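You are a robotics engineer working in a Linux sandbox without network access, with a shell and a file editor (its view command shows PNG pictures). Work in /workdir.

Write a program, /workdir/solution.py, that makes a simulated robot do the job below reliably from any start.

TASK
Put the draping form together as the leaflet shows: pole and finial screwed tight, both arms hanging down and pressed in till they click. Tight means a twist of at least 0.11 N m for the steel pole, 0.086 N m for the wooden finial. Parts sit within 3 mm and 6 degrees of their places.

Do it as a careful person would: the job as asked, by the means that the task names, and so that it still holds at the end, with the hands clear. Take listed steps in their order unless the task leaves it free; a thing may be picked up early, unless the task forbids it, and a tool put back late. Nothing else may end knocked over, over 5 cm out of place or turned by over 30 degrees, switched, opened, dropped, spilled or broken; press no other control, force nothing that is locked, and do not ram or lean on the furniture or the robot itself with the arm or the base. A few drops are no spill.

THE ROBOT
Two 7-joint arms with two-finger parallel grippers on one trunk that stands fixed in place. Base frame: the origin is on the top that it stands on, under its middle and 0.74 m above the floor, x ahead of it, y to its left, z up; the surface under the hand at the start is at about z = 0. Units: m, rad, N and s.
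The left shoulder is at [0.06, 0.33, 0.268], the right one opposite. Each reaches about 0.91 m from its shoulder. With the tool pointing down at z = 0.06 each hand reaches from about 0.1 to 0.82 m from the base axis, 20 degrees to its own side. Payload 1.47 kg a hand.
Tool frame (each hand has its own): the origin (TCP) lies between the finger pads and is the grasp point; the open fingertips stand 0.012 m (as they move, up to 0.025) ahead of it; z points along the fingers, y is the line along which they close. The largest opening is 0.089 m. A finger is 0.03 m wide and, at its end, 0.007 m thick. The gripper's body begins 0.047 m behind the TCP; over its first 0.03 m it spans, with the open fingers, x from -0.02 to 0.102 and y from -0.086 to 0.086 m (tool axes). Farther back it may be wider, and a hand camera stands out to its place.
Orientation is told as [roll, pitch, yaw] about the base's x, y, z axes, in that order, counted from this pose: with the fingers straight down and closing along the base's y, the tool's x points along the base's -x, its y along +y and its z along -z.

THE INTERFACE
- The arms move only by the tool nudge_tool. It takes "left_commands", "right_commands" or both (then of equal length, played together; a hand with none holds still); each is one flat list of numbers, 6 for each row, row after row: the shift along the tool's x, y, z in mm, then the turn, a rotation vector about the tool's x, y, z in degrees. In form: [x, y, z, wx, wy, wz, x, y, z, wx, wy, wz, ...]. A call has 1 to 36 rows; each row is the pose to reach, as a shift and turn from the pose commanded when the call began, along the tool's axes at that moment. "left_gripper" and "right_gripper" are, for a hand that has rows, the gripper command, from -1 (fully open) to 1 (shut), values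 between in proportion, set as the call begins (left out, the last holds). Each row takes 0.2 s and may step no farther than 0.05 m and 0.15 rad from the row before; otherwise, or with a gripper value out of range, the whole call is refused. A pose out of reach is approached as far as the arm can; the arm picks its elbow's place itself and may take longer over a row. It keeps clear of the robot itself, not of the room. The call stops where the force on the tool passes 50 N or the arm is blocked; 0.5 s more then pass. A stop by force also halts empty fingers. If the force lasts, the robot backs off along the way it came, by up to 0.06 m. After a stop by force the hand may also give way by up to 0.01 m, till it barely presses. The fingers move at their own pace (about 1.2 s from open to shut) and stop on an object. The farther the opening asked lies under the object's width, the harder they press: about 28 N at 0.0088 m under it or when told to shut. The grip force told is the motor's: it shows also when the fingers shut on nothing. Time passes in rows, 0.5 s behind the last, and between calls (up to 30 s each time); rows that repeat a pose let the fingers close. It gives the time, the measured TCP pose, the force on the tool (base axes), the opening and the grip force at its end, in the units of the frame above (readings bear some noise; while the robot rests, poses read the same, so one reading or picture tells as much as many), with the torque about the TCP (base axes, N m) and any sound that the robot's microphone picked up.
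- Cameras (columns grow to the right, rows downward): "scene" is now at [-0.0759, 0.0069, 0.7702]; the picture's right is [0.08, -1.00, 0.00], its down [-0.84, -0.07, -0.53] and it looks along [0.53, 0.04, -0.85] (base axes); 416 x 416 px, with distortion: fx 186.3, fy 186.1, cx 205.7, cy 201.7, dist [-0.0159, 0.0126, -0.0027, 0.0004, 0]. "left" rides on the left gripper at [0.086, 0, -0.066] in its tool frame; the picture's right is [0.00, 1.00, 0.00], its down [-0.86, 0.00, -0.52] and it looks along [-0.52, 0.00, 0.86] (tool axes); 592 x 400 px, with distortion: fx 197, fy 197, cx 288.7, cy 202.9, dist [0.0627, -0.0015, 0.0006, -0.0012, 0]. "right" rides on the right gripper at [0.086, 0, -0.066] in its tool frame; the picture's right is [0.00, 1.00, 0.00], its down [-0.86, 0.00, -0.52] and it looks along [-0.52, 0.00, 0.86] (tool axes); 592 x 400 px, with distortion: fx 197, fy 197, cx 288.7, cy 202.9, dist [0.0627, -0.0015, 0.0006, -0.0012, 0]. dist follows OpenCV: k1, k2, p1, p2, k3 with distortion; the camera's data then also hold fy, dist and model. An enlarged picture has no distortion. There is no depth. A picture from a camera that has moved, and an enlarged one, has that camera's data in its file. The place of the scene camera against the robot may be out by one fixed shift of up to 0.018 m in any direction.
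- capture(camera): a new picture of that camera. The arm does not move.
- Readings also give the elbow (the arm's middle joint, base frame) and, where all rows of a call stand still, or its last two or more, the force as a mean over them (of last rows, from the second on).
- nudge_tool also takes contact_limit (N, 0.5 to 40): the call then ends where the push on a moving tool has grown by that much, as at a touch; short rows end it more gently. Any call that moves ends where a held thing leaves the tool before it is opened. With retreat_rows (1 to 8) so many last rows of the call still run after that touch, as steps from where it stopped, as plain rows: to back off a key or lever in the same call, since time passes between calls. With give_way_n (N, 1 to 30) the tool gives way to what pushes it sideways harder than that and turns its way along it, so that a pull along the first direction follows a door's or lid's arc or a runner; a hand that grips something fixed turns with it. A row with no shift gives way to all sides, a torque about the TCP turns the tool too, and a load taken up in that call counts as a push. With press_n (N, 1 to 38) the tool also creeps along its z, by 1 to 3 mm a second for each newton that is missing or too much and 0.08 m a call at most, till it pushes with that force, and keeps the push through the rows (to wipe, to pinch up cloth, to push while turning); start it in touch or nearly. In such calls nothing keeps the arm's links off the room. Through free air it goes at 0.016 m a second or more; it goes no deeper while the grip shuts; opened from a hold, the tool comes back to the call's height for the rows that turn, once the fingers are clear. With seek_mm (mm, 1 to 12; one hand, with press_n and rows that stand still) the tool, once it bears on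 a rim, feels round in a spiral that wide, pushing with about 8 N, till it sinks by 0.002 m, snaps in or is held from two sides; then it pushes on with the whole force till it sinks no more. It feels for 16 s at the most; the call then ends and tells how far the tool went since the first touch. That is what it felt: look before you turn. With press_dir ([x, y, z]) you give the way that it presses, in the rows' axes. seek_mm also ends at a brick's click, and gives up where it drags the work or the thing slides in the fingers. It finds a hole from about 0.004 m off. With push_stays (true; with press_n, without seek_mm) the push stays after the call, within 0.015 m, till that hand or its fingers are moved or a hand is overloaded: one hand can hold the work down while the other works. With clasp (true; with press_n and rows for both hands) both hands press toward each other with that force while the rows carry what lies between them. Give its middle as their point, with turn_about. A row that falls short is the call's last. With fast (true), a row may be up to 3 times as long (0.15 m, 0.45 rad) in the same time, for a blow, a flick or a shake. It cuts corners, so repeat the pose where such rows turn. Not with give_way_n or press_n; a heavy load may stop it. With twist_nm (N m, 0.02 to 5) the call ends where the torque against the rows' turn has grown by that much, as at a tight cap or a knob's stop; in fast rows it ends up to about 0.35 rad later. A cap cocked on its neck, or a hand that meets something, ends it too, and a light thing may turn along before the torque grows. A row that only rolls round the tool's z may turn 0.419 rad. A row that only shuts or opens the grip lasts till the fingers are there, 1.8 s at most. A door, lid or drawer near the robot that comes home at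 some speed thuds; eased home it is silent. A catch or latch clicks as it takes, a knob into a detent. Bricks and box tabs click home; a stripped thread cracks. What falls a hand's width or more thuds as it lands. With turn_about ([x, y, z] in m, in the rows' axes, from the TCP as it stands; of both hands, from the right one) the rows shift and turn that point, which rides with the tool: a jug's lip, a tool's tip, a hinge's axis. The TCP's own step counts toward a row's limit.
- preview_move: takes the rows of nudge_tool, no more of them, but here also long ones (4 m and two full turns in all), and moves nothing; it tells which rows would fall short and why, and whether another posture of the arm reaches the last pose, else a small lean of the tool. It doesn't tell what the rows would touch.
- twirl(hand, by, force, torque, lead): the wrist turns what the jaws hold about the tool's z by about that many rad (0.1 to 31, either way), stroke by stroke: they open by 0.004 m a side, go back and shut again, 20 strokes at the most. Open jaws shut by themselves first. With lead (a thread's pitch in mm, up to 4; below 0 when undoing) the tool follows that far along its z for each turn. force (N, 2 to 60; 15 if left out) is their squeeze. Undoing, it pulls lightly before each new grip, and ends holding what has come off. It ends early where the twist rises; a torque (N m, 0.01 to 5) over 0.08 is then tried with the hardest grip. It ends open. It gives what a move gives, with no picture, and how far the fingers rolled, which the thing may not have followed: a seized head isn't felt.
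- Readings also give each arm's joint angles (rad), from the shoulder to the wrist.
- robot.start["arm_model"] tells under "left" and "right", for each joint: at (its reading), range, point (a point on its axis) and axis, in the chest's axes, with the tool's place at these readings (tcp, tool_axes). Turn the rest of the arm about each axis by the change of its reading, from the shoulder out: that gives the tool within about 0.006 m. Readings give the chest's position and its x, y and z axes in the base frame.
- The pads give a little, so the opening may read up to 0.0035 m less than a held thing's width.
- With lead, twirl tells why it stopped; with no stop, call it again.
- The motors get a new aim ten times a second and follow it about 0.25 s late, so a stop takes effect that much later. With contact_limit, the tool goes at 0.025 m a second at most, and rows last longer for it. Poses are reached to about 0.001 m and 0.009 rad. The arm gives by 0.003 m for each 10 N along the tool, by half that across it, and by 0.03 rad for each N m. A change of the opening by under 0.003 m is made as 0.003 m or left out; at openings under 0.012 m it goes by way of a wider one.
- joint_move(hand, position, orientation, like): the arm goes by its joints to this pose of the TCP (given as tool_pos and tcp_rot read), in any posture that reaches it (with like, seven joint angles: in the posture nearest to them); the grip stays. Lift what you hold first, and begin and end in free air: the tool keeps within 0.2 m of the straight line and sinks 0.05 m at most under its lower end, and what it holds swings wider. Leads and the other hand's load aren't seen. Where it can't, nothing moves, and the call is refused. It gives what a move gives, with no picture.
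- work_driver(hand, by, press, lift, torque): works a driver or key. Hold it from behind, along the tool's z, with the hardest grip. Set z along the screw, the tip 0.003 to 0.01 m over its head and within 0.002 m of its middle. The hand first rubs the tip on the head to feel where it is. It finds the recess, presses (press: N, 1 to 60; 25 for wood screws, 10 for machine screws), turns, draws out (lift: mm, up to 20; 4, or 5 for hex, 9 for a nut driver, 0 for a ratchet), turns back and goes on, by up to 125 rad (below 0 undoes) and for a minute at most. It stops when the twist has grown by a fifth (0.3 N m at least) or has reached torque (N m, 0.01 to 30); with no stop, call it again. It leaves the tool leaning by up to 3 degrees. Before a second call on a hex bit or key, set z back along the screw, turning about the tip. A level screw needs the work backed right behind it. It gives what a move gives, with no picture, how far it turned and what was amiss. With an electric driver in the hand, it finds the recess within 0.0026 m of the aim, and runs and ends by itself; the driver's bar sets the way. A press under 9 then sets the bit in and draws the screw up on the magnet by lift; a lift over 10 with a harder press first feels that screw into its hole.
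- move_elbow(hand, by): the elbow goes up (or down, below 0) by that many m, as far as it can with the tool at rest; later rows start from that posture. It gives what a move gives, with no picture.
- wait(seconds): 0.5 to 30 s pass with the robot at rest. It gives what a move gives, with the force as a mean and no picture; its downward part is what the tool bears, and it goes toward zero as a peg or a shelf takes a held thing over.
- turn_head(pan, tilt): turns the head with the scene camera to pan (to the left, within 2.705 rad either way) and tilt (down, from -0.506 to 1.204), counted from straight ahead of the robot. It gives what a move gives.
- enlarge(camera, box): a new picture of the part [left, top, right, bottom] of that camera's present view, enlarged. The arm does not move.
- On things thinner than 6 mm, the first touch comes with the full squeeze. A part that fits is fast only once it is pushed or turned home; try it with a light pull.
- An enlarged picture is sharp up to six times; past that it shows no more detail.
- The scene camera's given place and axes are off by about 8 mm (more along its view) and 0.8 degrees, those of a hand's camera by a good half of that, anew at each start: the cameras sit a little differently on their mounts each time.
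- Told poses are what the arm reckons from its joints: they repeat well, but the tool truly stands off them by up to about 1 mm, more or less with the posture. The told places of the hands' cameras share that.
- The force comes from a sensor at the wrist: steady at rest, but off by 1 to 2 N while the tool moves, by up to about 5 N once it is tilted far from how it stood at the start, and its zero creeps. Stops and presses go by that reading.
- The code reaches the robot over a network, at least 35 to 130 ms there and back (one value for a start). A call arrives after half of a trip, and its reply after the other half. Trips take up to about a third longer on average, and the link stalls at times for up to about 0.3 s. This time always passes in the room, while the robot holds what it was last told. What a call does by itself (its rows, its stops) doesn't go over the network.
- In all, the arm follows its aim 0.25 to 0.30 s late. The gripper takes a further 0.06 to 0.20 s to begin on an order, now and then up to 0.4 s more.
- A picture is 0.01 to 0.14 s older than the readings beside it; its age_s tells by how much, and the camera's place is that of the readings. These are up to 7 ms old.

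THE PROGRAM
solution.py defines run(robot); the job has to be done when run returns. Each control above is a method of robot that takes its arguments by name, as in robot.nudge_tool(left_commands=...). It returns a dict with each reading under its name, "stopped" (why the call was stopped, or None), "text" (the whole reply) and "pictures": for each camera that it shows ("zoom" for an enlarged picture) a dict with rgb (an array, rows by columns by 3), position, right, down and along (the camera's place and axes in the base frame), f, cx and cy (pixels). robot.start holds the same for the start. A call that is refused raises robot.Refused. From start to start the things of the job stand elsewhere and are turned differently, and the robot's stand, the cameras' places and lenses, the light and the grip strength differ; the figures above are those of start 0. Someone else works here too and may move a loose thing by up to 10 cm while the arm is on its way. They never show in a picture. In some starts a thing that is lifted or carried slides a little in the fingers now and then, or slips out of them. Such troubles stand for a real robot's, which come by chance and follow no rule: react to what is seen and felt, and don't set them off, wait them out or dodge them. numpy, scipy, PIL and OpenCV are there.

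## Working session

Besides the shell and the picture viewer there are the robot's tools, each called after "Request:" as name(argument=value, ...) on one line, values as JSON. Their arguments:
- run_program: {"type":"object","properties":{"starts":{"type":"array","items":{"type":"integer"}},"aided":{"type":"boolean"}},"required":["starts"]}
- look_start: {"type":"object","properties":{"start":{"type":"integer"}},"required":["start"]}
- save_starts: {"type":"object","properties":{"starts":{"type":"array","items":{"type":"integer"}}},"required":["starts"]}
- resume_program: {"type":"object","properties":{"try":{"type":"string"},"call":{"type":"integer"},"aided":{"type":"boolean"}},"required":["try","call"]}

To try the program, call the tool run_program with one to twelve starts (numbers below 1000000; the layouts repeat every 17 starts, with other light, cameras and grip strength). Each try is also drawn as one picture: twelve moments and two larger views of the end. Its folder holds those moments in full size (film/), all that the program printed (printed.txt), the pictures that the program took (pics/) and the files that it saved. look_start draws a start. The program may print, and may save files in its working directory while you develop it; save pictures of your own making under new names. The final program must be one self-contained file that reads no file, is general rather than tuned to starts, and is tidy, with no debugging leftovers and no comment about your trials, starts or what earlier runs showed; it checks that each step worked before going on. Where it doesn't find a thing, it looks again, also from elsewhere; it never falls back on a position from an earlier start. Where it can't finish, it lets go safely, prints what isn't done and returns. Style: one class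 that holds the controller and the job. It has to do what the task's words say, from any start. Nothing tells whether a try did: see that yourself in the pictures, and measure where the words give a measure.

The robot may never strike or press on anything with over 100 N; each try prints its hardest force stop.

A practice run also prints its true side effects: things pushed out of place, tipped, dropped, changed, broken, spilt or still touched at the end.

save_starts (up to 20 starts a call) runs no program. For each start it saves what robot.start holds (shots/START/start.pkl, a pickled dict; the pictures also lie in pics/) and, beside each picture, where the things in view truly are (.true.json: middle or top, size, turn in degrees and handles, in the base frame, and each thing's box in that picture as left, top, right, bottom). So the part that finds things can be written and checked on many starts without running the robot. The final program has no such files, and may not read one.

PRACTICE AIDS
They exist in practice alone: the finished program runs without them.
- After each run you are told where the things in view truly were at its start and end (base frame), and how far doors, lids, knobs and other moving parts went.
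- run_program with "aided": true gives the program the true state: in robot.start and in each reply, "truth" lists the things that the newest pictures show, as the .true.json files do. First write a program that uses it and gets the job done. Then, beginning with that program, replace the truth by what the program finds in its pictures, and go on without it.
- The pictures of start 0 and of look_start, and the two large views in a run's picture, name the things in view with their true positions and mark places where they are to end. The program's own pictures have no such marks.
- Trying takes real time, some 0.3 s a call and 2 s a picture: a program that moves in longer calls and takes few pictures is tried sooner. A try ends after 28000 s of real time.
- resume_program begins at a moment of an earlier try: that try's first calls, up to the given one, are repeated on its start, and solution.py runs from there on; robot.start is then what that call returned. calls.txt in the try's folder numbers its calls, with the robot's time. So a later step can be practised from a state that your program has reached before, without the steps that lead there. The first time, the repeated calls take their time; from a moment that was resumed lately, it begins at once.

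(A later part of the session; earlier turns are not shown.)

```bash
cd /workdir; for r in 59 62; do echo == $r; grep -v -e "option" -e "  best" -e "located" runs/026_start$r/log.txt | cut -c1-220; done
```

```text
== 59
[86 #68 c19] calibrated left 7 0.9151 [0.2208 0.1678 0.0001] [3.57 -2.27 -8.02] [-0.4059 -0.3418 0.3256]
[125 #99 c20] calibrated right 7 0.8265 [0.2201 0.1669 0.0001] [0.36 -6.01 -5.00] [-0.1953 0.4729 0.3578]
[125 #99 c20] MARK step0
[135 #108 c21] refresh 0.971 69 [-0.1899 0.5319 0.0135] []
[146 #115 c24] inspected pole [np.float64(0.93)] [0.367 0.4054 0.0161] [0.00 0.00 1.00]
[151 #119 c24] close look pole 0.7775 216 [-0.596 -0.4106 -0.0119]
[153 #121 c24] close look pole 0.8621 210 [0.0349 -0.747 -0.0234]
[157 #124 c24] closed pole 0.01 27.6 [-0.3 -0.2 0] [-0.2497 0.1736 -0.5375]
[159 #125 c24] lifted pole 0.01 [0.00 0.00 -1.80]
[159 #126 c24] load pole 0.8012 164 [-1.23 -0.89 0.51] [-0.0425 -0.2902 0.0005]
[159 #126 c24] MARK pole_taken
[162 #129 c25] load pole 0.8475 135 [-1.26 0.54 -0.48] [0.0314 -0.1471 -0.0037]
[165 #134 c25] line up pole 0.9209 290 [-0.2149 0.2014 -0.0829] 0.9919 491 [0.86 1.11 -0.04]
[169 #140 c25] line up pole 0.8831 299 [0.0421 0.0755 0.2551] 0.9794 494 [-0.0217 0.1316 -0.0287]
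[173 #143 c25] lowered pole stopped in row 5 (left hand): the force on the tool changed by as much as was asked; the commanded pose now lies on the row's line, as far along as the tool got 3.776 [-2.80 -2.40 -2.40] [-0.0
[233 #144 c25] twirl None 15.36 0.9395
[268 #145 c25] twirl the twist at the wrist rose to the torque asked for 3.211 0.2826
[271 #148 c25] form 0.8479 338 [1.04 4.18 -0.01]
[271 #148 c25] MARK step1
[274 #154 c26] refresh 0.8749 105 [-1.09 -0.36 0.01] []
[282 #159 c27] form 0.8518 251 [-0.2802 0.5096 -0.0368]
[296 #172 c27] collar 37 [0 0 0.153 0.1464 0.1397 0.1825 0.1981 0.1765 0.3333 0.3356] [-0.9 0.6 -0.5]
[298 #174 c27] MARK step2
[301 #180 c27] refresh 0.8978 105 [-0.9969 -0.5888 0.008] []
[310 #186 c30] inspected ring [np.float64(0.72), np.float64(0.36)] [0.2375 0.4033 0] [0.00 0.00 1.00]
[315 #190 c31] close look ring 0.7474 307 [-0.2157 -0.7992 -0.1652]
[317 #192 c31] close look ring 0.8446 337 [-0.026 -0.0921 -0.2821]
[322 #195 c31] closed ring 0.052 27.5 [0.1 0.4 -0.1] [-0.2096 0.3246 0.1161]
[324 #196 c31] lifted ring 0.052 [-0.1 0.4 -0.7]
[324 #197 c32] load ring 0.5395 290 [-1.01 0.23 0.71] [0.0602 -0.2943 -0.0659]
[324 #197 c32] MARK ring_taken
[329 #201 c32] load ring 0.5939 284 [-3.32 -0.99 3.53] [-0.1995 0.1688 0.1615]
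[330 #204 c32] line up ring 0.7384 250 [-0.3763 -0.5473 0.7751] 0.8754 189 [-0.04 -1.07 -0.08]
[334 #209 c33] line up ring 0.6707 293 [0.1916 0.246 -0.8227] 0.9355 251 [-0.0577 -0.4226 -0.184]
[342 #213 c33] lowered ring None 117.2 [0 0.1 -0.5] [0.01 0.01 0.02] [-0.6312 -0.3951]
[342 #214 c33] line up ring 0.9403 68 [0.2984 -0.3327 -0.1841] 0.9301 225 [0.0601 0.6024 -0.0989]
[351 #218 c33] lowered ring stopped in row 11 (left hand): the force on the tool changed by as much as was asked; the commanded pose now lies on the row's line, as far along as the tool got 1.063 [0 0.2 0.6] [0.01 0 -0.0
[355 #220 c33] MARK step3
[359 #226 c33] refresh 0.9237 118 [-0.4819 -0.0423 0.0141] []
[371 #233 c38] inspected cage [np.float64(0.87), np.float64(0.87)] [0.5006 0.4451 -0.0003] [0 0 1]
[378 #238 c38] close look cage 0.7471 575 [-0.852 -0.3843 -0.0496]
[380 #240 c39] close look cage 0.7947 563 [0.2272 -0.2525 -0.0816]
[384 #243 c39] closed cage 0.0236 28.1 [-0.30 -0.10 1.10] [0.1116 0.2309 0.0447]
[387 #244 c39] lifted cage 0.0236 [-0.4 -0.1 -0.1]
[387 #245 c39] load cage 0.8946 618 [-0.69 -1.13 -0.40] [-0.1204 -0.6025 0.3967]
[387 #245 c39] MARK cage_taken
[391 #249 c40] load cage 0.7454 588 [-1.67 1.11 -1.74] [-0.7063 -0.1327 0.6981]
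[392 #252 c41] line up cage 0.761 689 [1.27 -0.29 -0.24] 0.6307 236 [1.31 1.75 -0.01]
[397 #256 c41] line up cage 0.7327 890 [-0.9271 0.1059 -0.886] 0.5454 264 [-0.2548 -0.2675 0.0347]
[405 #260 c41] lowered cage stopped in row 6 (left hand): the force on the tool changed by as much as was asked; the commanded pose now lies on the row's line, as far along as the tool got 10.46 [-0.80 0.20 -1.40] [-0.06
[412 #266 c41] lowered cage stopped in row 5 (left hand): the force on the tool changed by as much as was asked; the commanded pose now lies on the row's line, as far along as the tool got 1.106 [-1.20 -0.10 -0.40] [-0.0
[414 #268 c41] MARK step4
[416 #273 c42] refresh 0.8498 296 [-1.23 -0.81 -0.03] []
[429 #280 c46] inspected torso [np.float64(0.85), np.float64(0.78), np.float64(0.47), np.float64(0.48)] [0.4013 0.0373 0] [0 0 1]
[434 #284 c47] close look torso 0.7516 328 [-0.6409 -0.3991 -0.0165]
[435 #286 c47] close look torso 0.7387 327 [-0.1675 -0.2177 0.0002]
[440 #289 c48] closed torso 0.0348 27.8 [-0.2 -0.2 0.4] [-0.3622 -0.1776 -0.4868]
[442 #290 c48] lifted torso 0.0348 [0.00 -0.30 -2.70]
[442 #291 c48] load torso 0.737 260 [-0.6611 -0.914 -0.0096] [-0.0637 -0.0577 0.2134]
[442 #291 c48] MARK torso_taken
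[446 #295 c48] load torso 0.7304 245 [0.85 1.02 1.07] [-0.0359 0.4735 0.2001]
[450 #301 c49] line up torso 0.5301 772 [-0.19 -0.35 -1.55] 0.7296 631 [2.41 1.59 0.01]
[456 #307 c50] line up torso 0.5556 768 [-0.1346 0.0883 -0.1549] 0.7018 627 [-0.2814 0.2013 0.0174]
[466 #313 c50] lowered torso stopped in row 11 (left hand): the force on the tool changed by as much as was asked; the commanded pose now lies on the row's line, as far along as the tool got 1.42 [0.20 -0.30 -2.00] [0.04
[469 #315 c50] MARK step5
[472 #320 c51] refresh 0.8937 293 [-3.64 -2.47 -0.02] []
[486 #330 c53] inspected finial [np.float64(0.84), np.float64(0.32), np.float64(0.41), np.float64(0.34), np.float64(0.27)] [0.141 0.0216 0.0297] [0.5324 0.4969 -0.6853]
[486 #330 c53] finial tilt 133.3
[499 #338 c54] close look finial 0.8211 281 [-1.98 -0.17 -0.50]
[501 #340 c54] close look finial 0.8962 353 [0.2672 0.1085 -0.2083]
[506 #343 c54] closed finial 0.0264 27.8 [0.9 0.6 0.2] [-0.2113 0.3468 -0.1659]
[508 #344 c54] lifted finial 0.0264 [1.00 1.10 0.10]
[508 #345 c54] load finial 0.8859 436 [0.415 -0.0551 -0.6836] [0.0699 -0.0914 0.1364]
[512 #349 c56] load finial 0.4033 106 [-0.17 -1.48 -0.07] [-0.0925 -0.0908 -0.1916]
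[515 #350 c56] set down finial -0.1567 [1.00 0.80 0.10] [0.6987 -0.2107 -0.6837]
[518 #353 c56] close look finial 0.2454 316 [0.72 1.56 0.47]
[518 #353 c56] SETBACK standing the finial up the finial is not where it was
[518 #353 c56] MARK setback_6_0
[522 #359 c57] refresh 0.9121 294 [-3.33 -2.43 -0.03] []
[534 #367 c60] inspected finial [np.float64(0.8), np.float64(0.3), np.float64(0.24), np.float64(0.15), np.float64(0.27)] [0.2851 -0.0318 0.0291] [0.7324 0.0433 -0.6795]
[534 #367 c60] finial tilt 132.8
[541 #372 c60] close look finial 0.9286 182 [-0.1724 0.1643 -0.0011]
[542 #374 c60] close look finial 0.905 179 [-0.8068 -0.1003 -0.5273]
[547 #377 c60] closed finial 0.0264 28 [0.8 0.7 0.2] [0.1096 0.2939 -0.0632]
[549 #378 c60] lifted finial 0.0264 [0.9 0.8 -0.1]
[549 #379 c60] load finial 0.8816 152 [0.388 0.1876 -0.3822] [0.0326 0.3926 -0.062]
[553 #382 c61] load finial 0.8993 149 [-1.25 -0.25 0.69] [-0.0168 0.2403 0.0573]
[555 #383 c61] set down finial 0.4706 [-0.30 1.90 -1.10] [0.8798 -0.4411 0.177]
[558 #386 c61] close look finial 0.7771 175 [-0.0417 0.0865 -0.1804]
[558 #386 c61] finial tilt 79.81
[563 #391 c61] close look finial 0.9747 168 [0.5743 -0.2852 -0.4693]
[565 #393 c62] close look finial 0.9793 159 [-0.1954 0.2728 -0.1173]
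[569 #396 c62] closed finial 0.0264 27.8 [0.7 0.9 0.5] [0.2746 0.0862 0.2112]
[572 #397 c62] lifted finial 0.0264 [0.8 0.6 0]
[572 #398 c62] load finial 0.9825 119 [0.2542 -0.6779 0.0598] [0.0309 -0.2614 -0.0404]
[579 #404 c63] load finial 0.5036 43 [-11.47 0.13 -3.60] [-0.01 -24.61 -0.00]
[582 #405 c63] set down finial 0.121 [0.20 1.10 -0.70] [-0.2327 0.348 0.9082]
[584 #408 c63] close look finial 0.06893 155 [0.7037 -0.2844 0.0491]
[584 #408 c63] SETBACK standing the finial up the finial is not where it was
[584 #408 c63] MARK setback_6_1
[590 #416 c64] refresh 0.8775 292 [-3.54 -2.48 -0.02] []
[605 #425 c66] inspected finial [np.float64(0.93), np.float64(0.18), np.float64(0.25), np.float64(0.21)] [0.4282 0.0654 -0.0011] [0.00 0.00 1.00]
[605 #425 c66] finial tilt 0
[605 #425 c66] MARK step6
[609 #431 c67] refresh 0.8906 292 [-3.53 -2.40 -0.02] []
[619 #438 c69] inspected plate [np.float64(0.84), np.float64(0.3)] [0.4252 0.1712 -0.0001] [0.00 0.00 1.00]
[626 #443 c69] close look plate 0.6845 317 [-0.5583 -0.5527 0.0313]
[627 #445 c69] close look plate 0.6305 323 [0.3546 0.1475 0.0396]
[631 #448 c69] closed plate 0.0332 27.7 [-0.50 -0.30 6.20] [1.02 0.13 -2.49]
[634 #449 c70] lifted plate 0.0328 [0.3 -0.2 -0.5]
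[634 #450 c70] load plate 0.6983 273 [0.04 -1.01 1.15] [0.27 -1.69 0.02]
[634 #450 c70] MARK plate_taken
[638 #454 c70] load plate 0.721 274 [-0.1477 -0.4287 -0.1028] [0.0875 -0.1019 0.0037]
[642 #460 c71] line up plate 0.836 199 [0.1759 0.0296 0.5138] 0.5922 730 [-0.52 1.01 -0.10]
[644 #463 c71] line up plate 0.8401 270 [-0.2081 -0.1063 -0.1685] 0.6479 664 [-0.276 0.1399 -0.029]
[648 #465 c71] lowered plate stopped in row 8 (left hand): the force on the tool changed by as much as was asked; the commanded pose now lies on the row's line, as far along as the tool got -0.4781 [0.3 -0.4 0.6] [0.06 0
[651 #467 c71] MARK step7
[654 #472 c71] refresh 0.9127 309 [-2.83 -3.39 -0.05] []
[665 #480 c74] inspected finial [np.float64(0.94), np.float64(0.3), np.float64(0.22), np.float64(0.23), np.float64(0.24)] [0.4283 0.065 -0.0007] [0.00 0.00 1.00]
[665 #480 c74] finial tilt 0
[671 #485 c75] close look finial 0.9862 145 [-0.1308 -0.1005 0.1262]
[673 #487 c75] close look finial 0.9927 167 [0.2201 -0.0346 0.1971]
[677 #490 c75] closed finial 0.0264 27.7 [0.1 -0.1 0.3] [-0.434 -0.1735 -0.3293]
[679 #491 c75] lifted finial 0.0264 [0.1 -0.4 0.1]
[679 #492 c75] load finial 0.5776 142 [-0.15 -1.63 -0.69] [-0.1356 -0.3813 -0.0096]
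[679 #492 c75] MARK finial_taken
[684 #497 c76] load finial 0.7593 35 [-8.20 0.31 -1.84] [-0.00 -23.69 0.00]
[694 #502 c76] bar 30 None
[695 #504 c77] line up 0.5629 0.6884 [0.2914 -0.627 0.0004] [1.01 0.69 -1.14] [0.4322 -0.0031 -0.9018]
[697 #506 c77] line up 0.5836 0.8779 [-0.0751 -0.3715 -0.0651] [0.2305 0.2034 -0.7337] [0.4558 -0.0034 -0.8901]
[699 #508 c77] lowered finial stopped in row 5 (left hand): the force on the tool changed by as much as was asked; the commanded pose now lies on the row's line, as far along as the tool got 4.76 [-0.20 -0.30 1.30] [0.04
[699 #508 c77] MARK finial_on
[739 #508 c77] SETBACK the finial the finial slipped out of the fingers
[739 #508 c77] MARK setback_8_0
[752 #517 c77] refresh 0.7035 305 [-3.29 -1.76 -0.04] []
[777 #539 c86] inspected finial [np.float64(0.58), np.float64(0.26), np.float64(0.8), np.float64(0.27), np.float64(0.37)] [0.2255 0.158 0.0303] [-0.6117 -0.4012 -0.6818]
[777 #539 c86] finial tilt 133
[777 #539 c86] SETBACK the finial the finial could not be stood up
[777 #539 c86] MARK setback_8_1
[781 #546 c87] refresh 0.7273 303 [-2.97 -2.05 -0.02] []
[781 #546 c87] inspected finial [] None None
[781 #546 c87] SETBACK the finial the finial is not where it was
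[781 #546 c87] MARK setback_8_2
== 62
[57 #45 c13] calibrated left 7 0.8424 [0.3492 -0.0171 0.0001] [-2.17 0.22 11.58] [-0.1845 0.3383 -0.3957]
[96 #74 c14] calibrated right 7 0.8682 [0.3486 -0.0168 0] [1.34 1.23 -5.65] [-0.2548 -0.6401 0.6005]
[96 #74 c15] MARK step0
[103 #81 c15] refresh 0.9074 54 [-0.0045 0.3004 0.0034] []
[112 #87 c18] inspected pole [np.float64(0.92)] [0.1958 0.1827 0.0163] [0.00 0.00 1.00]
[127 #94 c19] close look pole 0.8864 219 [-0.2627 0.5333 -0.0054]
[128 #96 c19] close look pole 0.8687 212 [-0.0981 0.1303 -0.0068]
[133 #99 c19] closed pole 0.0097 24.4 [0.4 0.1 -0.1] [0.4261 0.2887 0.2301]
[135 #100 c19] lifted pole 0.0097 [0.20 0.00 -1.60]
[135 #101 c19] load pole 0.8418 143 [-0.405 0.5435 0.2632] [0.1082 0.0589 -0.0042]
[135 #101 c19] MARK pole_taken
[140 #104 c19] load pole 0.8294 137 [0.695 -0.5384 0.0287] [0.0475 0.1346 0.0059]
[144 #110 c19] line up pole 0.888 285 [-0.0525 0.0282 0.5937] 0.9758 497 [-0.0303 -0.1079 -0.3308]
[146 #113 c19] line up pole 0.8692 297 [-0.401 0.5063 0.3464] 0.9574 499 [-0.288 -0.0811 0.0687]
[152 #118 c20] lowered pole stopped in row 6 (right hand): the force on the tool changed by as much as was asked; the commanded pose now lies on the row's line, as far along as the tool got 3.408 [0.10 0.40 -1.70] [-0.03
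[220 #119 c20] twirl None 16.75 0.1129
[245 #120 c20] twirl the twist at the wrist rose to the torque asked for 1.466 -0.6764
[247 #123 c20] form 0.813 336 [0.0095 -0.1466 0.0069]
[247 #123 c20] MARK step1
[252 #129 c20] refresh 0.8395 81 [0.6158 0.8037 0.0067] []
[262 #134 c21] form 0.7926 325 [1.03 -0.54 0.13]
[282 #151 c21] collar 33 [0 0 0.1472 0.1679 0.1928 0.1681 0.1859 0.2192 0.1944 0.2059 0.1858 0.1951 0.221 0.1165 0.2417 0.1246 0.1051] [-2.80 0.40 0.00]
[285 #153 c22] SETBACK tightening the pole the pole did not get tight
[285 #153 c22] MARK setback_2_0
[291 #160 c22] refresh 0.8814 83 [2.34 1.00 0.01] []
[300 #165 c23] form 0.8191 332 [3.31 -0.67 0.12]
[322 #185 c23] collar 33 [0 0 0.0564 -0.0025 -0.0205 -0.0489 0.1035 0.2434 0.0237 0.0384 0.089 0.1391 0.0368 0.0815 0.1159 0.1011 0.0951] [-1.20 1.20 -2.50]
[326 #187 c23] SETBACK tightening the pole the pole did not get tight
[326 #187 c23] MARK setback_2_1
[333 #195 c24] refresh 0.865 84 [1.00 -0.04 0.01] []
[341 #200 c25] form 0.8079 327 [1.63 -1.46 0.14]
[350 #207 c25] collar 33 [0 0 0.2561 0.3238] [-1.40 0.30 0.10]
[353 #209 c25] MARK step2
[358 #215 c26] refresh 0.8253 83 [1.00 1.33 0.01] []
[371 #224 c28] inspected ring [np.float64(0.75), np.float64(0.31)] [0.3745 0.1396 -0.0001] [0.00 0.00 1.00]
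[376 #228 c29] close look ring 0.8443 316 [-0.3827 0.1493 -0.1255]
[377 #230 c29] close look ring 0.6152 339 [0.4761 0.5112 0.2088]
[383 #233 c29] closed ring 0.0527 24.1 [-0.2 -0.9 0.6] [0.6069 0.295 0.0387]
[385 #234 c29] lifted ring 0.0527 [-0.2 -0.4 -0.5]
[385 #235 c30] load ring 0.6445 315 [-0.572 -0.9418 0.8228] [-0.0197 -0.303 0.006]
[385 #235 c30] MARK ring_taken
[391 #240 c30] load ring 0.6037 298 [-0.2127 0.3361 -0.0999] [-0.1058 0.4417 0.0898]
[395 #246 c31] line up ring 0.8118 165 [0.34 0.02 -1.12] 0.8322 171 [0.3823 0.0764 0.1034]
[397 #249 c31] line up ring 0.6539 322 [-0.85 0.26 1.65] 0.8913 223 [-0.4482 -0.6566 0.0825]
[407 #255 c31] lowered ring None 117.5 [0.80 1.20 0.10] [0.12 -0.1 0.03] [0.1115 0.1931]
[407 #256 c31] line up ring 0.9136 81 [-0.1399 0.0743 0.0946] 0.7371 237 [0.1112 0.4852 -0.0375]
[410 #258 c31] lowered ring stopped in row 3 (left hand): the force on the tool changed by as much as was asked; the commanded pose now lies on the row's line, as far along as the tool got 109.7 [-0.4 -0.5 -0.5] [0.09 -0
[419 #263 c31] lowered ring stopped in row 5 (left hand): the force on the tool changed by as much as was asked; the commanded pose now lies on the row's line, as far along as the tool got 21.58 [1.10 -0.80 -1.00] [0.06 
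[424 #267 c31] lowered ring stopped in row 7 (left hand): the force on the tool changed by as much as was asked; the commanded pose now lies on the row's line, as far along as the tool got 8.061 [1.50 1.20 -0.20] [0.18 -
[430 #273 c31] lowered ring stopped in row 2 (left hand): the force on the tool changed by as much as was asked; the commanded pose now lies on the row's line, as far along as the tool got 8.7 [2.60 -2.30 -1.30] [0.1 -0.
[435 #278 c31] lowered ring stopped in row 4 (left hand): the force on the tool changed by as much as was asked; the commanded pose now lies on the row's line, as far along as the tool got 5.323 [-1.60 -2.10 -0.60] [0.08
[441 #284 c31] lowered ring stopped in row 3 (left hand): the force on the tool changed by as much as was asked; the commanded pose now lies on the row's line, as far along as the tool got 2.155 [2.00 -1.20 -0.40] [0.09 
[446 #286 c31] MARK step3
[450 #292 c32] refresh 0.9309 96 [-0.4111 0.9379 0.0016] []
[462 #298 c36] inspected cage [np.float64(0.72), np.float64(0.71)] [0.2727 0.2947 -0.0002] [0.00 0.00 1.00]
[468 #302 c37] close look cage 0.802 756 [-0.1844 -0.3138 -0.171]
[470 #304 c38] close look cage 0.7591 922 [-0.2243 0.2597 0.0461]
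[475 #307 c38] closed cage 0.0235 24.9 [-0.5 -0.3 -0.2] [-0.0326 -0.3897 -0.2629]
[477 #308 c38] lifted cage 0.0235 [-0.70 -0.50 -1.20]
[477 #309 c38] load cage 0.7878 944 [-0.1548 0.283 -0.4696] [-0.0174 0.5295 0.1268]
[477 #309 c38] MARK cage_taken
[484 #313 c39] load cage 0.7745 946 [-0.90 1.02 1.05] [0.1417 -0.073 0.0196]
[488 #319 c39] line up cage 0.7279 1329 [-0.0715 0.2796 -0.0581] 0.8869 97 [0.527 0.8954 -0.0142]
[492 #322 c40] line up cage 0.7321 1740 [-0.2096 -0.2608 -0.1548] 0.7885 275 [0.1701 0.3161 -0.0074]
[498 #327 c40] lowered cage stopped in row 5 (left hand): the force on the tool changed by as much as was asked; the commanded pose now lies on the row's line, as far along as the tool got 78.28 [-1.00 -1.60 -1.00] [0.02
[503 #332 c40] lowered cage stopped in row 3 (left hand): the force on the tool changed by as much as was asked; the commanded pose now lies on the row's line, as far along as the tool got 79.44 [-0.40 -0.60 -1.30] [0.05
[510 #338 c40] lowered cage stopped in row 6 (left hand): the force on the tool changed by as much as was asked; the commanded pose now lies on the row's line, as far along as the tool got 68.74 [-1.00 -0.40 -1.10] [0.05
[516 #344 c40] lowered cage stopped in row 3 (left hand): the force on the tool changed by as much as was asked; the commanded pose now lies on the row's line, as far along as the tool got 68.67 [1.00 -3.70 -2.10] [0.02 
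[522 #350 c40] lowered cage stopped in row 3 (left hand): the force on the tool changed by as much as was asked; the commanded pose now lies on the row's line, as far along as the tool got 67.92 [-1.80 -3.20 -2.20] [-0.0
[528 #356 c40] lowered cage stopped in row 4 (left hand): the force on the tool changed by as much as was asked; the commanded pose now lies on the row's line, as far along as the tool got 65.66 [-0.50 -4.60 -0.90] [-0.0
[534 #362 c40] lowered cage stopped in row 2 (left hand): the force on the tool changed by as much as was asked; the commanded pose now lies on the row's line, as far along as the tool got 66.17 [-2.50 -1.00 -1.30] [0.04
[540 #368 c40] lowered cage stopped in row 3 (left hand): the force on the tool changed by as much as was asked; the commanded pose now lies on the row's line, as far along as the tool got 67.9 [-0.40 -4.10 -1.60] [-0.04
[546 #373 c40] lowered cage stopped in row 4 (left hand): the force on the tool changed by as much as was asked; the commanded pose now lies on the row's line, as far along as the tool got 64.01 [-4.20 -1.00 -2.30] [0.07
[553 #379 c40] lowered cage stopped in row 7 (left hand): the force on the tool changed by as much as was asked; the commanded pose now lies on the row's line, as far along as the tool got 47.36 [-3.10 2.20 -2.10] [0.11 
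[559 #385 c40] lowered cage stopped in row 6 (left hand): the force on the tool changed by as much as was asked; the commanded pose now lies on the row's line, as far along as the tool got 35.48 [-1.20 -5.30 -1.60] [-0.0
[567 #391 c40] lowered cage stopped in row 9 (left hand): the force on the tool changed by as much as was asked; the commanded pose now lies on the row's line, as far along as the tool got 14.22 [-0.30 -0.50 -1.20] [0.03
[571 #395 c40] lowered cage stopped in row 4 (left hand): the force on the tool changed by as much as was asked; the commanded pose now lies on the row's line, as far along as the tool got 11.16 [-2.50 -2.00 -0.60] [0 0 
[571 #395 c40] SETBACK the cage the cage did not go down on to its seat
[571 #395 c40] MARK setback_4_0
[582 #402 c41] refresh 0.9353 93 [1.76 2.86 0.01] []
[587 #407 c48] load cage 0.5489 666 [-0.66 0.81 6.28] [-0.30 -1.66 0.11]
[595 #410 c49] line up cage 0.4863 1413 [-0.1856 0.2035 -0.5676] 0.8017 134 [2.23 1.85 -0.06]
[598 #413 c50] line up cage 0.4722 1837 [0.1229 0.2727 -0.2094] 0.8116 255 [0.2622 0.3506 -0.028]
[601 #415 c50] lowered cage stopped in row 4 (left hand): the force on the tool changed by as much as was asked; the commanded pose now lies on the row's line, as far along as the tool got 77.12 [-0.4 -0.2 -0.1] [0.05 -0
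[608 #421 c50] lowered cage stopped in row 3 (left hand): the force on the tool changed by as much as was asked; the commanded pose now lies on the row's line, as far along as the tool got 77.01 [-0.3 0.2 -0.3] [0.01 -0.
[614 #427 c50] lowered cage stopped in row 3 (left hand): the force on the tool changed by as much as was asked; the commanded pose now lies on the row's line, as far along as the tool got 75.72 [-0.80 -1.50 -1.40] [-0.0
[619 #432 c50] lowered cage stopped in row 3 (left hand): the force on the tool changed by as much as was asked; the commanded pose now lies on the row's line, as far along as the tool got 76.34 [-0.1 -0.9 -0.9] [0 0.02 
[623 #436 c50] lowered cage stopped in row 3 (left hand): the force on the tool changed by as much as was asked; the commanded pose now lies on the row's line, as far along as the tool got 77.33 [-0.6 -0.2 -0.6] [0.04 -0
[627 #440 c50] lowered cage stopped in row 3 (left hand): the force on the tool changed by as much as was asked; the commanded pose now lies on the row's line, as far along as the tool got 77.13 [-0.7 -0.3 -0.3] [0.04 -0
[630 #443 c50] lowered cage stopped in row 3 (left hand): the force on the tool changed by as much as was asked; the commanded pose now lies on the row's line, as far along as the tool got 76.83 [-0.4 0 -0.8] [0.01 -0.02
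[633 #446 c50] lowered cage stopped in row 3 (left hand): the force on the tool changed by as much as was asked; the commanded pose now lies on the row's line, as far along as the tool got 77.23 [-0.4 -0.2 -0.3] [0.03 -0
[639 #452 c50] lowered cage stopped in row 3 (left hand): the force on the tool changed by as much as was asked; the commanded pose now lies on the row's line, as far along as the tool got 77.03 [-0.4 -0.3 -0.4] [0.03 0 
[645 #458 c50] lowered cage stopped in row 4 (left hand): the force on the tool changed by as much as was asked; the commanded pose now lies on the row's line, as far along as the tool got 74.14 [-1.70 -1.30 -0.70] [-0.0
[651 #464 c50] lowered cage stopped in row 2 (left hand): the force on the tool changed by as much as was asked; the commanded pose now lies on the row's line, as far along as the tool got 76.69 [0.2 -0.3 -0.2] [0.03 -0.
[655 #468 c50] lowered cage stopped in row 4 (left hand): the force on the tool changed by as much as was asked; the commanded pose now lies on the row's line, as far along as the tool got 74.22 [0.00 -2.40 -1.00] [-0.03
[661 #474 c50] lowered cage stopped in row 2 (left hand): the force on the tool changed by as much as was asked; the commanded pose now lies on the row's line, as far along as the tool got 76.22 [-0.3 -0.6 -0.5] [0.09 -0
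[661 #474 c50] SETBACK the cage the cage did not go down on to its seat
[661 #474 c50] MARK setback_4_1
[670 #481 c50] refresh 0.923 93 [-0.3492 0.6894 0.0018] []
[676 #486 c56] load cage 0.5298 632 [-6.89 0.10 9.49] [0.05 -6.39 -0.01]
[686 #492 c57] line up cage 0.3855 1359 [-0.0248 -0.3798 0.1957] 0.8171 267 [-0.0674 -0.1023 -0.0041]
[690 #495 c58] line up cage 0.3947 2025 [-0.10 0.38 -1.21] 0.7647 308 [0.0218 -0.1721 0.0056]
[696 #500 c58] lowered cage stopped in row 4 (left hand): the force on the tool changed by as much as was asked; the commanded pose now lies on the row's line, as far along as the tool got 79.18 [-0.4 0.1 -0.1] [0.04 -0.
[701 #505 c58] lowered cage stopped in row 3 (left hand): the force on the tool changed by as much as was asked; the commanded pose now lies on the row's line, as far along as the tool got 79.16 [-0.7 0 -0.5] [0.04 -0.07
[707 #511 c58] lowered cage stopped in row 3 (left hand): the force on the tool changed by as much as was asked; the commanded pose now lies on the row's line, as far along as the tool got 78.98 [-0.7 -0.1 0] [0.06 -0.05
[710 #514 c58] lowered cage stopped in row 2 (left hand): the force on the tool changed by as much as was asked; the commanded pose now lies on the row's line, as far along as the tool got 78.88 [-0.5 -0.2 -0.2] [0.07 -0
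[713 #517 c58] lowered cage stopped in row 3 (left hand): the force on the tool changed by as much as was asked; the commanded pose now lies on the row's line, as far along as the tool got 78.88 [-0.7 0.1 -0.4] [0.01 -0.
[716 #520 c58] lowered cage stopped in row 3 (left hand): the force on the tool changed by as much as was asked; the commanded pose now lies on the row's line, as far along as the tool got 78.98 [-0.7 -0.1 0] [0.06 -0.05
[720 #524 c58] lowered cage stopped in row 3 (left hand): the force on the tool changed by as much as was asked; the commanded pose now lies on the row's line, as far along as the tool got 78.88 [-0.5 0 0.1] [0.05 -0.01 
[726 #530 c58] lowered cage stopped in row 3 (left hand): the force on the tool changed by as much as was asked; the commanded pose now lies on the row's line, as far along as the tool got 78.98 [-0.3 -0.5 -0.1] [0.07 -0
[732 #535 c58] lowered cage stopped in row 2 (left hand): the force on the tool changed by as much as was asked; the commanded pose now lies on the row's line, as far along as the tool got 78.88 [-0.7 -0.2 0] [0.07 -0.05
[736 #539 c58] lowered cage stopped in row 3 (left hand): the force on the tool changed by as much as was asked; the commanded pose now lies on the row's line, as far along as the tool got 78.56 [-0.2 -0.3 0] [0.09 0 -0.
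[738 #542 c58] lowered cage stopped in row 3 (left hand): the force on the tool changed by as much as was asked; the commanded pose now lies on the row's line, as far along as the tool got 78.78 [-0.6 -0.2 0.2] [0.09 -0.
[742 #546 c58] lowered cage stopped in row 3 (left hand): the force on the tool changed by as much as was asked; the commanded pose now lies on the row's line, as far along as the tool got 78.98 [-0.8 -0.1 0] [0.06 -0.05
[746 #550 c58] lowered cage stopped in row 3 (left hand): the force on the tool changed by as much as was asked; the commanded pose now lies on the row's line, as far along as the tool got 78.68 [-0.8 -0.1 -0.1] [0.06 -0
[746 #550 c58] SETBACK the cage the cage did not go down on to its seat
[746 #550 c58] MARK setback_4_2
[754 #552 c58] Traceback (most recent call last):
  File "solution.py", line 2160, in run
    try: j.work()
         ~~~~~~^^
  File "solution.py", line 2079, in work
    self.park(hand)
    ~~~~~~~~~^^^^^^
  File "solution.py", line 1356, in park
    if self.go_to_best(hand, tracks, [situation], np.repeat(np.arange(len(spots)), 8)) is None and avoid is not None:
       ~~~~~~~~~~~~~~~^^^^^^^^^^^^^^^^^^^^^^^^^^^^^^^^^^^^^^^^^^^^^^^^^^^^^^^^^^^^^^^^
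  File "solution.py", line 752, in go_to_best
    if np.isfinite(costs[index]) and self.travel(hand, postures[index], tracks[index][0]):
                                     ~~~~~~~~~~~^^^^^^^^^^^^^^^^^^^^^^^^^^^^^^^^^^^^^^^^^
  File "solution.py", line 726, in travel
    if stops and all(self.swing(hand, stop, goal if stop is stops[-1] else None) for stop in stops):
                 ~~~^^^^^^^^^^^^^^^^^^^^^^^^^^^^^^^^^^^^^^^^^^^^^^^^^^^^^^^^^^^^^^^^^^^^^^^^^^^^^^^
  File "solution.py", line 726, in <genexpr>
    if stops and all(self.swing(hand, stop, goal if stop is stops[-1] else None) for stop in stops):
                     ~~~~~~~~~~^^^^^^^^^^^^^^^^^^^^^^^^^^^^^^^^^^^^^^^^^^^^^^^^^
  File "solution.py", line 735, in swing
    reply = self.call(
        'joint_move', hand=hand, position=pose[:3, 3].tolist(), like=posture.tolist(),
        orientation=Rotation.from_matrix((pose @ FINGERS_DOWN)[:3, :3]).as_euler('xyz').tolist())
  File "solution.py", line 2108, in call
    r=super().call(control,**a); self.calls+=1
  File "solution.py", line 351, in call
    raise Setback(f'the {load[0]} slipped out of the fingers')
<run_path>.Setback: the cage slipped out of the fingers

[754 #552 c58] MARK crash
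```

```bash
cd /workdir; cat dev/mont.py; ls runs/026_start62 | grep -E "fit_0(24|25|30|31|32|40|41)" | tr '\n' ' '; python3 dev/mont.py dev/a.png 3 1 $(ls runs/026_start62/fit_0{249,256,309,313,319,322}* runs/026_start62/fit_0407* | head -9)
```

```text
import sys,cv2,numpy as np,os
out,cols,scale=sys.argv[1],int(sys.argv[2]),float(sys.argv[3])
ims=[cv2.imread(f) for f in sys.argv[4:]]
g=float(os.environ.get('G',1))
if g!=1: ims=[(255*(i/255.)**g).astype(np.uint8) for i in ims]
if os.environ.get('R'): ims=[np.ascontiguousarray(i[::-1,::-1]) for i in ims]
ims=[cv2.resize(i,None,fx=scale,fy=scale,interpolation=cv2.INTER_CUBIC if scale>1 else cv2.INTER_AREA) for i in ims]
h=max(i.shape[0] for i in ims);w=max(i.shape[1] for i in ims)
rows=(len(ims)+cols-1)//cols
M=np.zeros((rows*h,cols*w,3),np.uint8)
for k,(i,f) in enumerate(zip(ims,sys.argv[4:])):
    cv2.putText(i,f.split('/')[-1][:-4],(3,14),0,0.45,(0,255,255),1)
    M[k//cols*h:k//cols*h+i.shape[0],k%cols*w:k%cols*w+i.shape[1]]=i
cv2.imwrite(out,M)
fit_0240_042_0.jpg fit_0246_043_0.jpg fit_0246_043_1.jpg fit_0249_044_0.jpg fit_0249_044_1.jpg fit_0256_045_0.jpg fit_0302_050_0.jpg fit_0304_051_0.jpg fit_0309_052_0.jpg fit_0313_053_0.jpg fit_0319_054_0.jpg fit_0319_054_1.jpg fit_0322_055_0.jpg fit_0322_055_1.jpg fit_0402_056_0.jpg fit_0406_057_0.jpg fit_0407_058_0.jpg fit_0407_059_0.jpg fit_0407_060_0.jpg fit_0407_061_0.jpg fit_0407_062_0.jpg fit_0407_063_0.jpg fit_0407_064_0.jpg fit_0407_065_0.jpg fit_0407_066_0.jpg fit_0407_067_0.jpg fit_0407_068_0.jpg fit_0407_069_0.jpg fit_0407_070_0.jpg fit_0407_071_0.jpg fit_0407_072_0.jpg fit_0407_073_0.jpg fit_0407_074_0.jpg fit_0407_075_0.jpg fit_0407_076_0.jpg fit_0407_077_0.jpg fit_0407_078_0.jpg fit_0407_079_0.jpg fit_0407_080_0.jpg fit_0407_081_0.jpg fit_0407_082_0.jpg fit_0407_083_0.jpg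 fit_0410_084_0.jpg fit_0410_084_1.jpg fit_0413_085_0.jpg fit_0413_085_1.jpg 
```

View /workdir/dev/a.png

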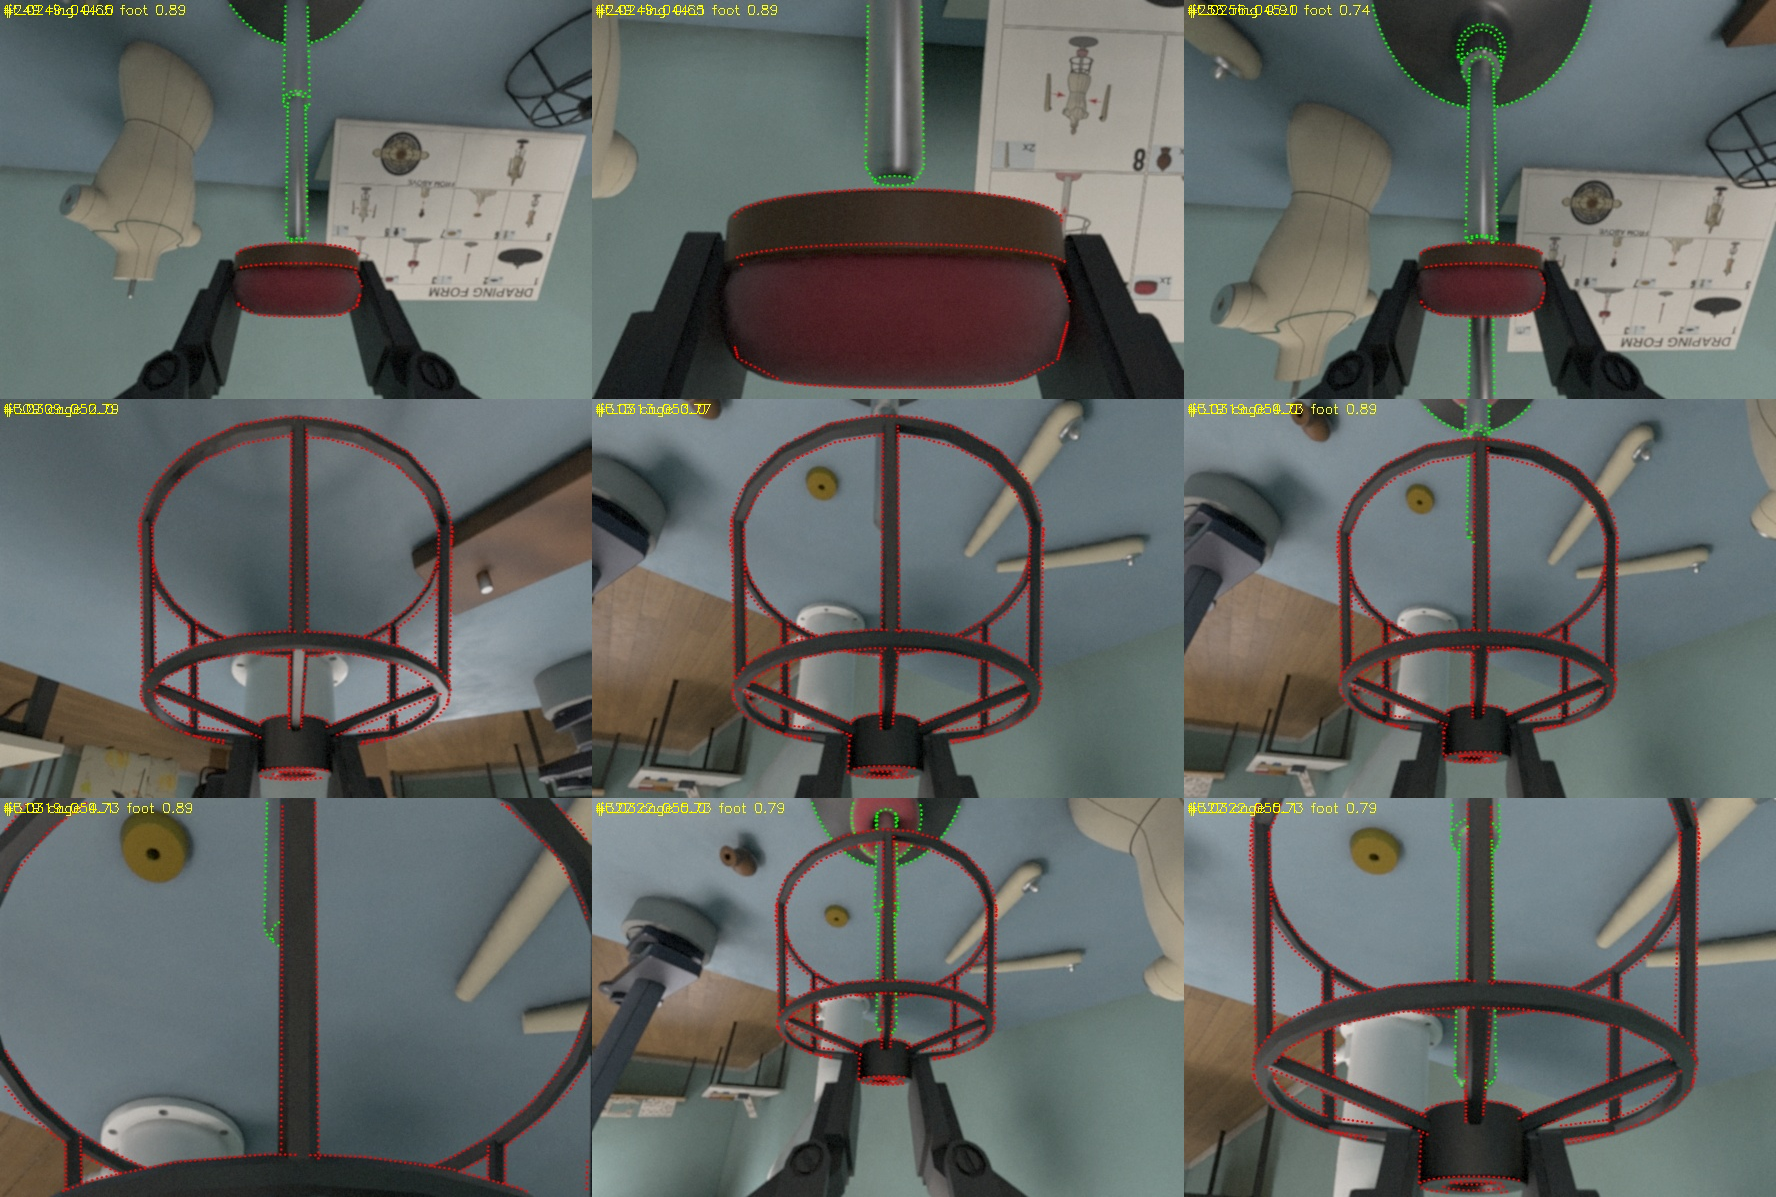

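```bash
cd /workdir; tail -n +1 runs/026_start51/calls.txt | sed -n 240,246p | cut -c1-200; grep -A14 "^#242 " runs/026_start51/replies.txt | cut -c1-200| head -20; grep -h "located" runs/026_start53/log.txt | head -14; ls runs/026_start53 | grep -E "fit_00(8|9)" | tr '\n' ' '; ls runs/026_start59 | grep -E "fit_0(34|35|40|49|50)" | awk -F_ '{print $2}' | uniq -c | tr '\n' ' '
```

```text
240 414.3 s nudge_tool
241 416.4 s nudge_tool
242 417.8 s nudge_tool
243 419.2 s nudge_tool
244 421.1 s nudge_tool
245 423.0 s joint_move
246 424.6 s joint_move
#242 nudge_tool {'right_gripper': 1.0}
time_s: 417.8
left_tool_pos: [0.1998, 0.5601, 0.4996]
left_tcp_rot: [0.003, -0.002, -1.576]
left_force: [-0.7, 0.6, 0.6]
left_mean force: [-0.5, 0.22, 0.46]
left_torque: [-0.08, -0.11, 0.0]
left_grip_width: 0.0728
left_finger_force: 0.1
left_joint angles: [-0.613, -0.536, -0.227, 1.707, -0.12, 1.955, 0.71]
left_elbow: [-0.033, 0.2789, 0.5462]
right_tool_pos: [0.2491, 0.3134, 0.0918]
right_tcp_rot: [-0.005, 0.875, -0.805]
right_force: [-0.7, 1.7, 1.3]
right_mean force: [-0.77, 2.15, 1.07]
[12 #17 c1]   located scene foot 0.8914 [0.395 -0.0168 0]
[18 #20 c3]   located scene leaflet 0.7711 [0.4842 0.3584 0.0009]
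[18 #20 c4]   located scene torso 0.8492 [0.6201 -0.1315 -0]
[18 #20 c4]   located scene block 0.8547 [0.2298 0.0848 -0]
[18 #20 c4]   located scene pole 0.7718 [0.2224 0.1135 0.016]
[18 #20 c6]   located scene cage 0.7777 [0.2508 0.2953 0.0001]
[18 #20 c6]   located scene ring 0.7429 [0.3207 0.1638 -0]
[18 #20 c8]   located scene finial 0.922 [0.302 0.0451 0.0094]
[18 #20 c8]   located scene plate 0.8416 [0.2649 -0.0814 -0]
[18 #20 c10]   located scene arm 1 0.8188 [0.6004 -0.3507 0.0256]
[18 #20 c12]   located scene arm 2 0.8129 [0.4927 -0.2903 0.0258]
[18 #20 c12] MARK located
[182 #131 c28]   located scene pole 0.473 [0.9404 -0.369 0.0131]
[193 #134 c31]   located left pole 0.4527 [0.3134 0.0052 0.0128]
fit_0082_019_0.jpg fit_0085_020_s.jpg fit_0088_021_0.jpg fit_0088_021_1.jpg fit_0088_022_0.jpg fit_0088_022_1.jpg fit_0088_023_0.jpg fit_0088_023_1.jpg fit_0088_024_0.jpg fit_0088_024_1.jpg fit_0088_025_0.jpg fit_0088_025_1.jpg fit_0095_026_0.jpg fit_0097_027_0.jpg       1 0340       1 0345       1 0348      26 0349       1 0353       1 0359       1 0403      26 0404       1 0408       1 0492       1 0496      26 0497       1 0504       1 0506 
```

```bash
cd /workdir; A=runs/026_start53; B=runs/026_start59; python3 dev/mont.py dev/a.png 4 .75 $(ls $A/fit_008[5-8]*_s.jpg | head -1) $(ls $A/fit_0088*_[01].jpg | head -2) $(ls $A/fit_0095* $A/fit_0097* $A/fit_0102* $A/fit_0113*_0.jpg) $(ls $B/fit_0348* $B/fit_0349* $B/fit_0353* 2>/dev/null| head -2) $(ls $B/fit_0403* | head -1) $(ls $B/fit_0492* $B/fit_0496* | head -2)
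```

```text
(no output)
```

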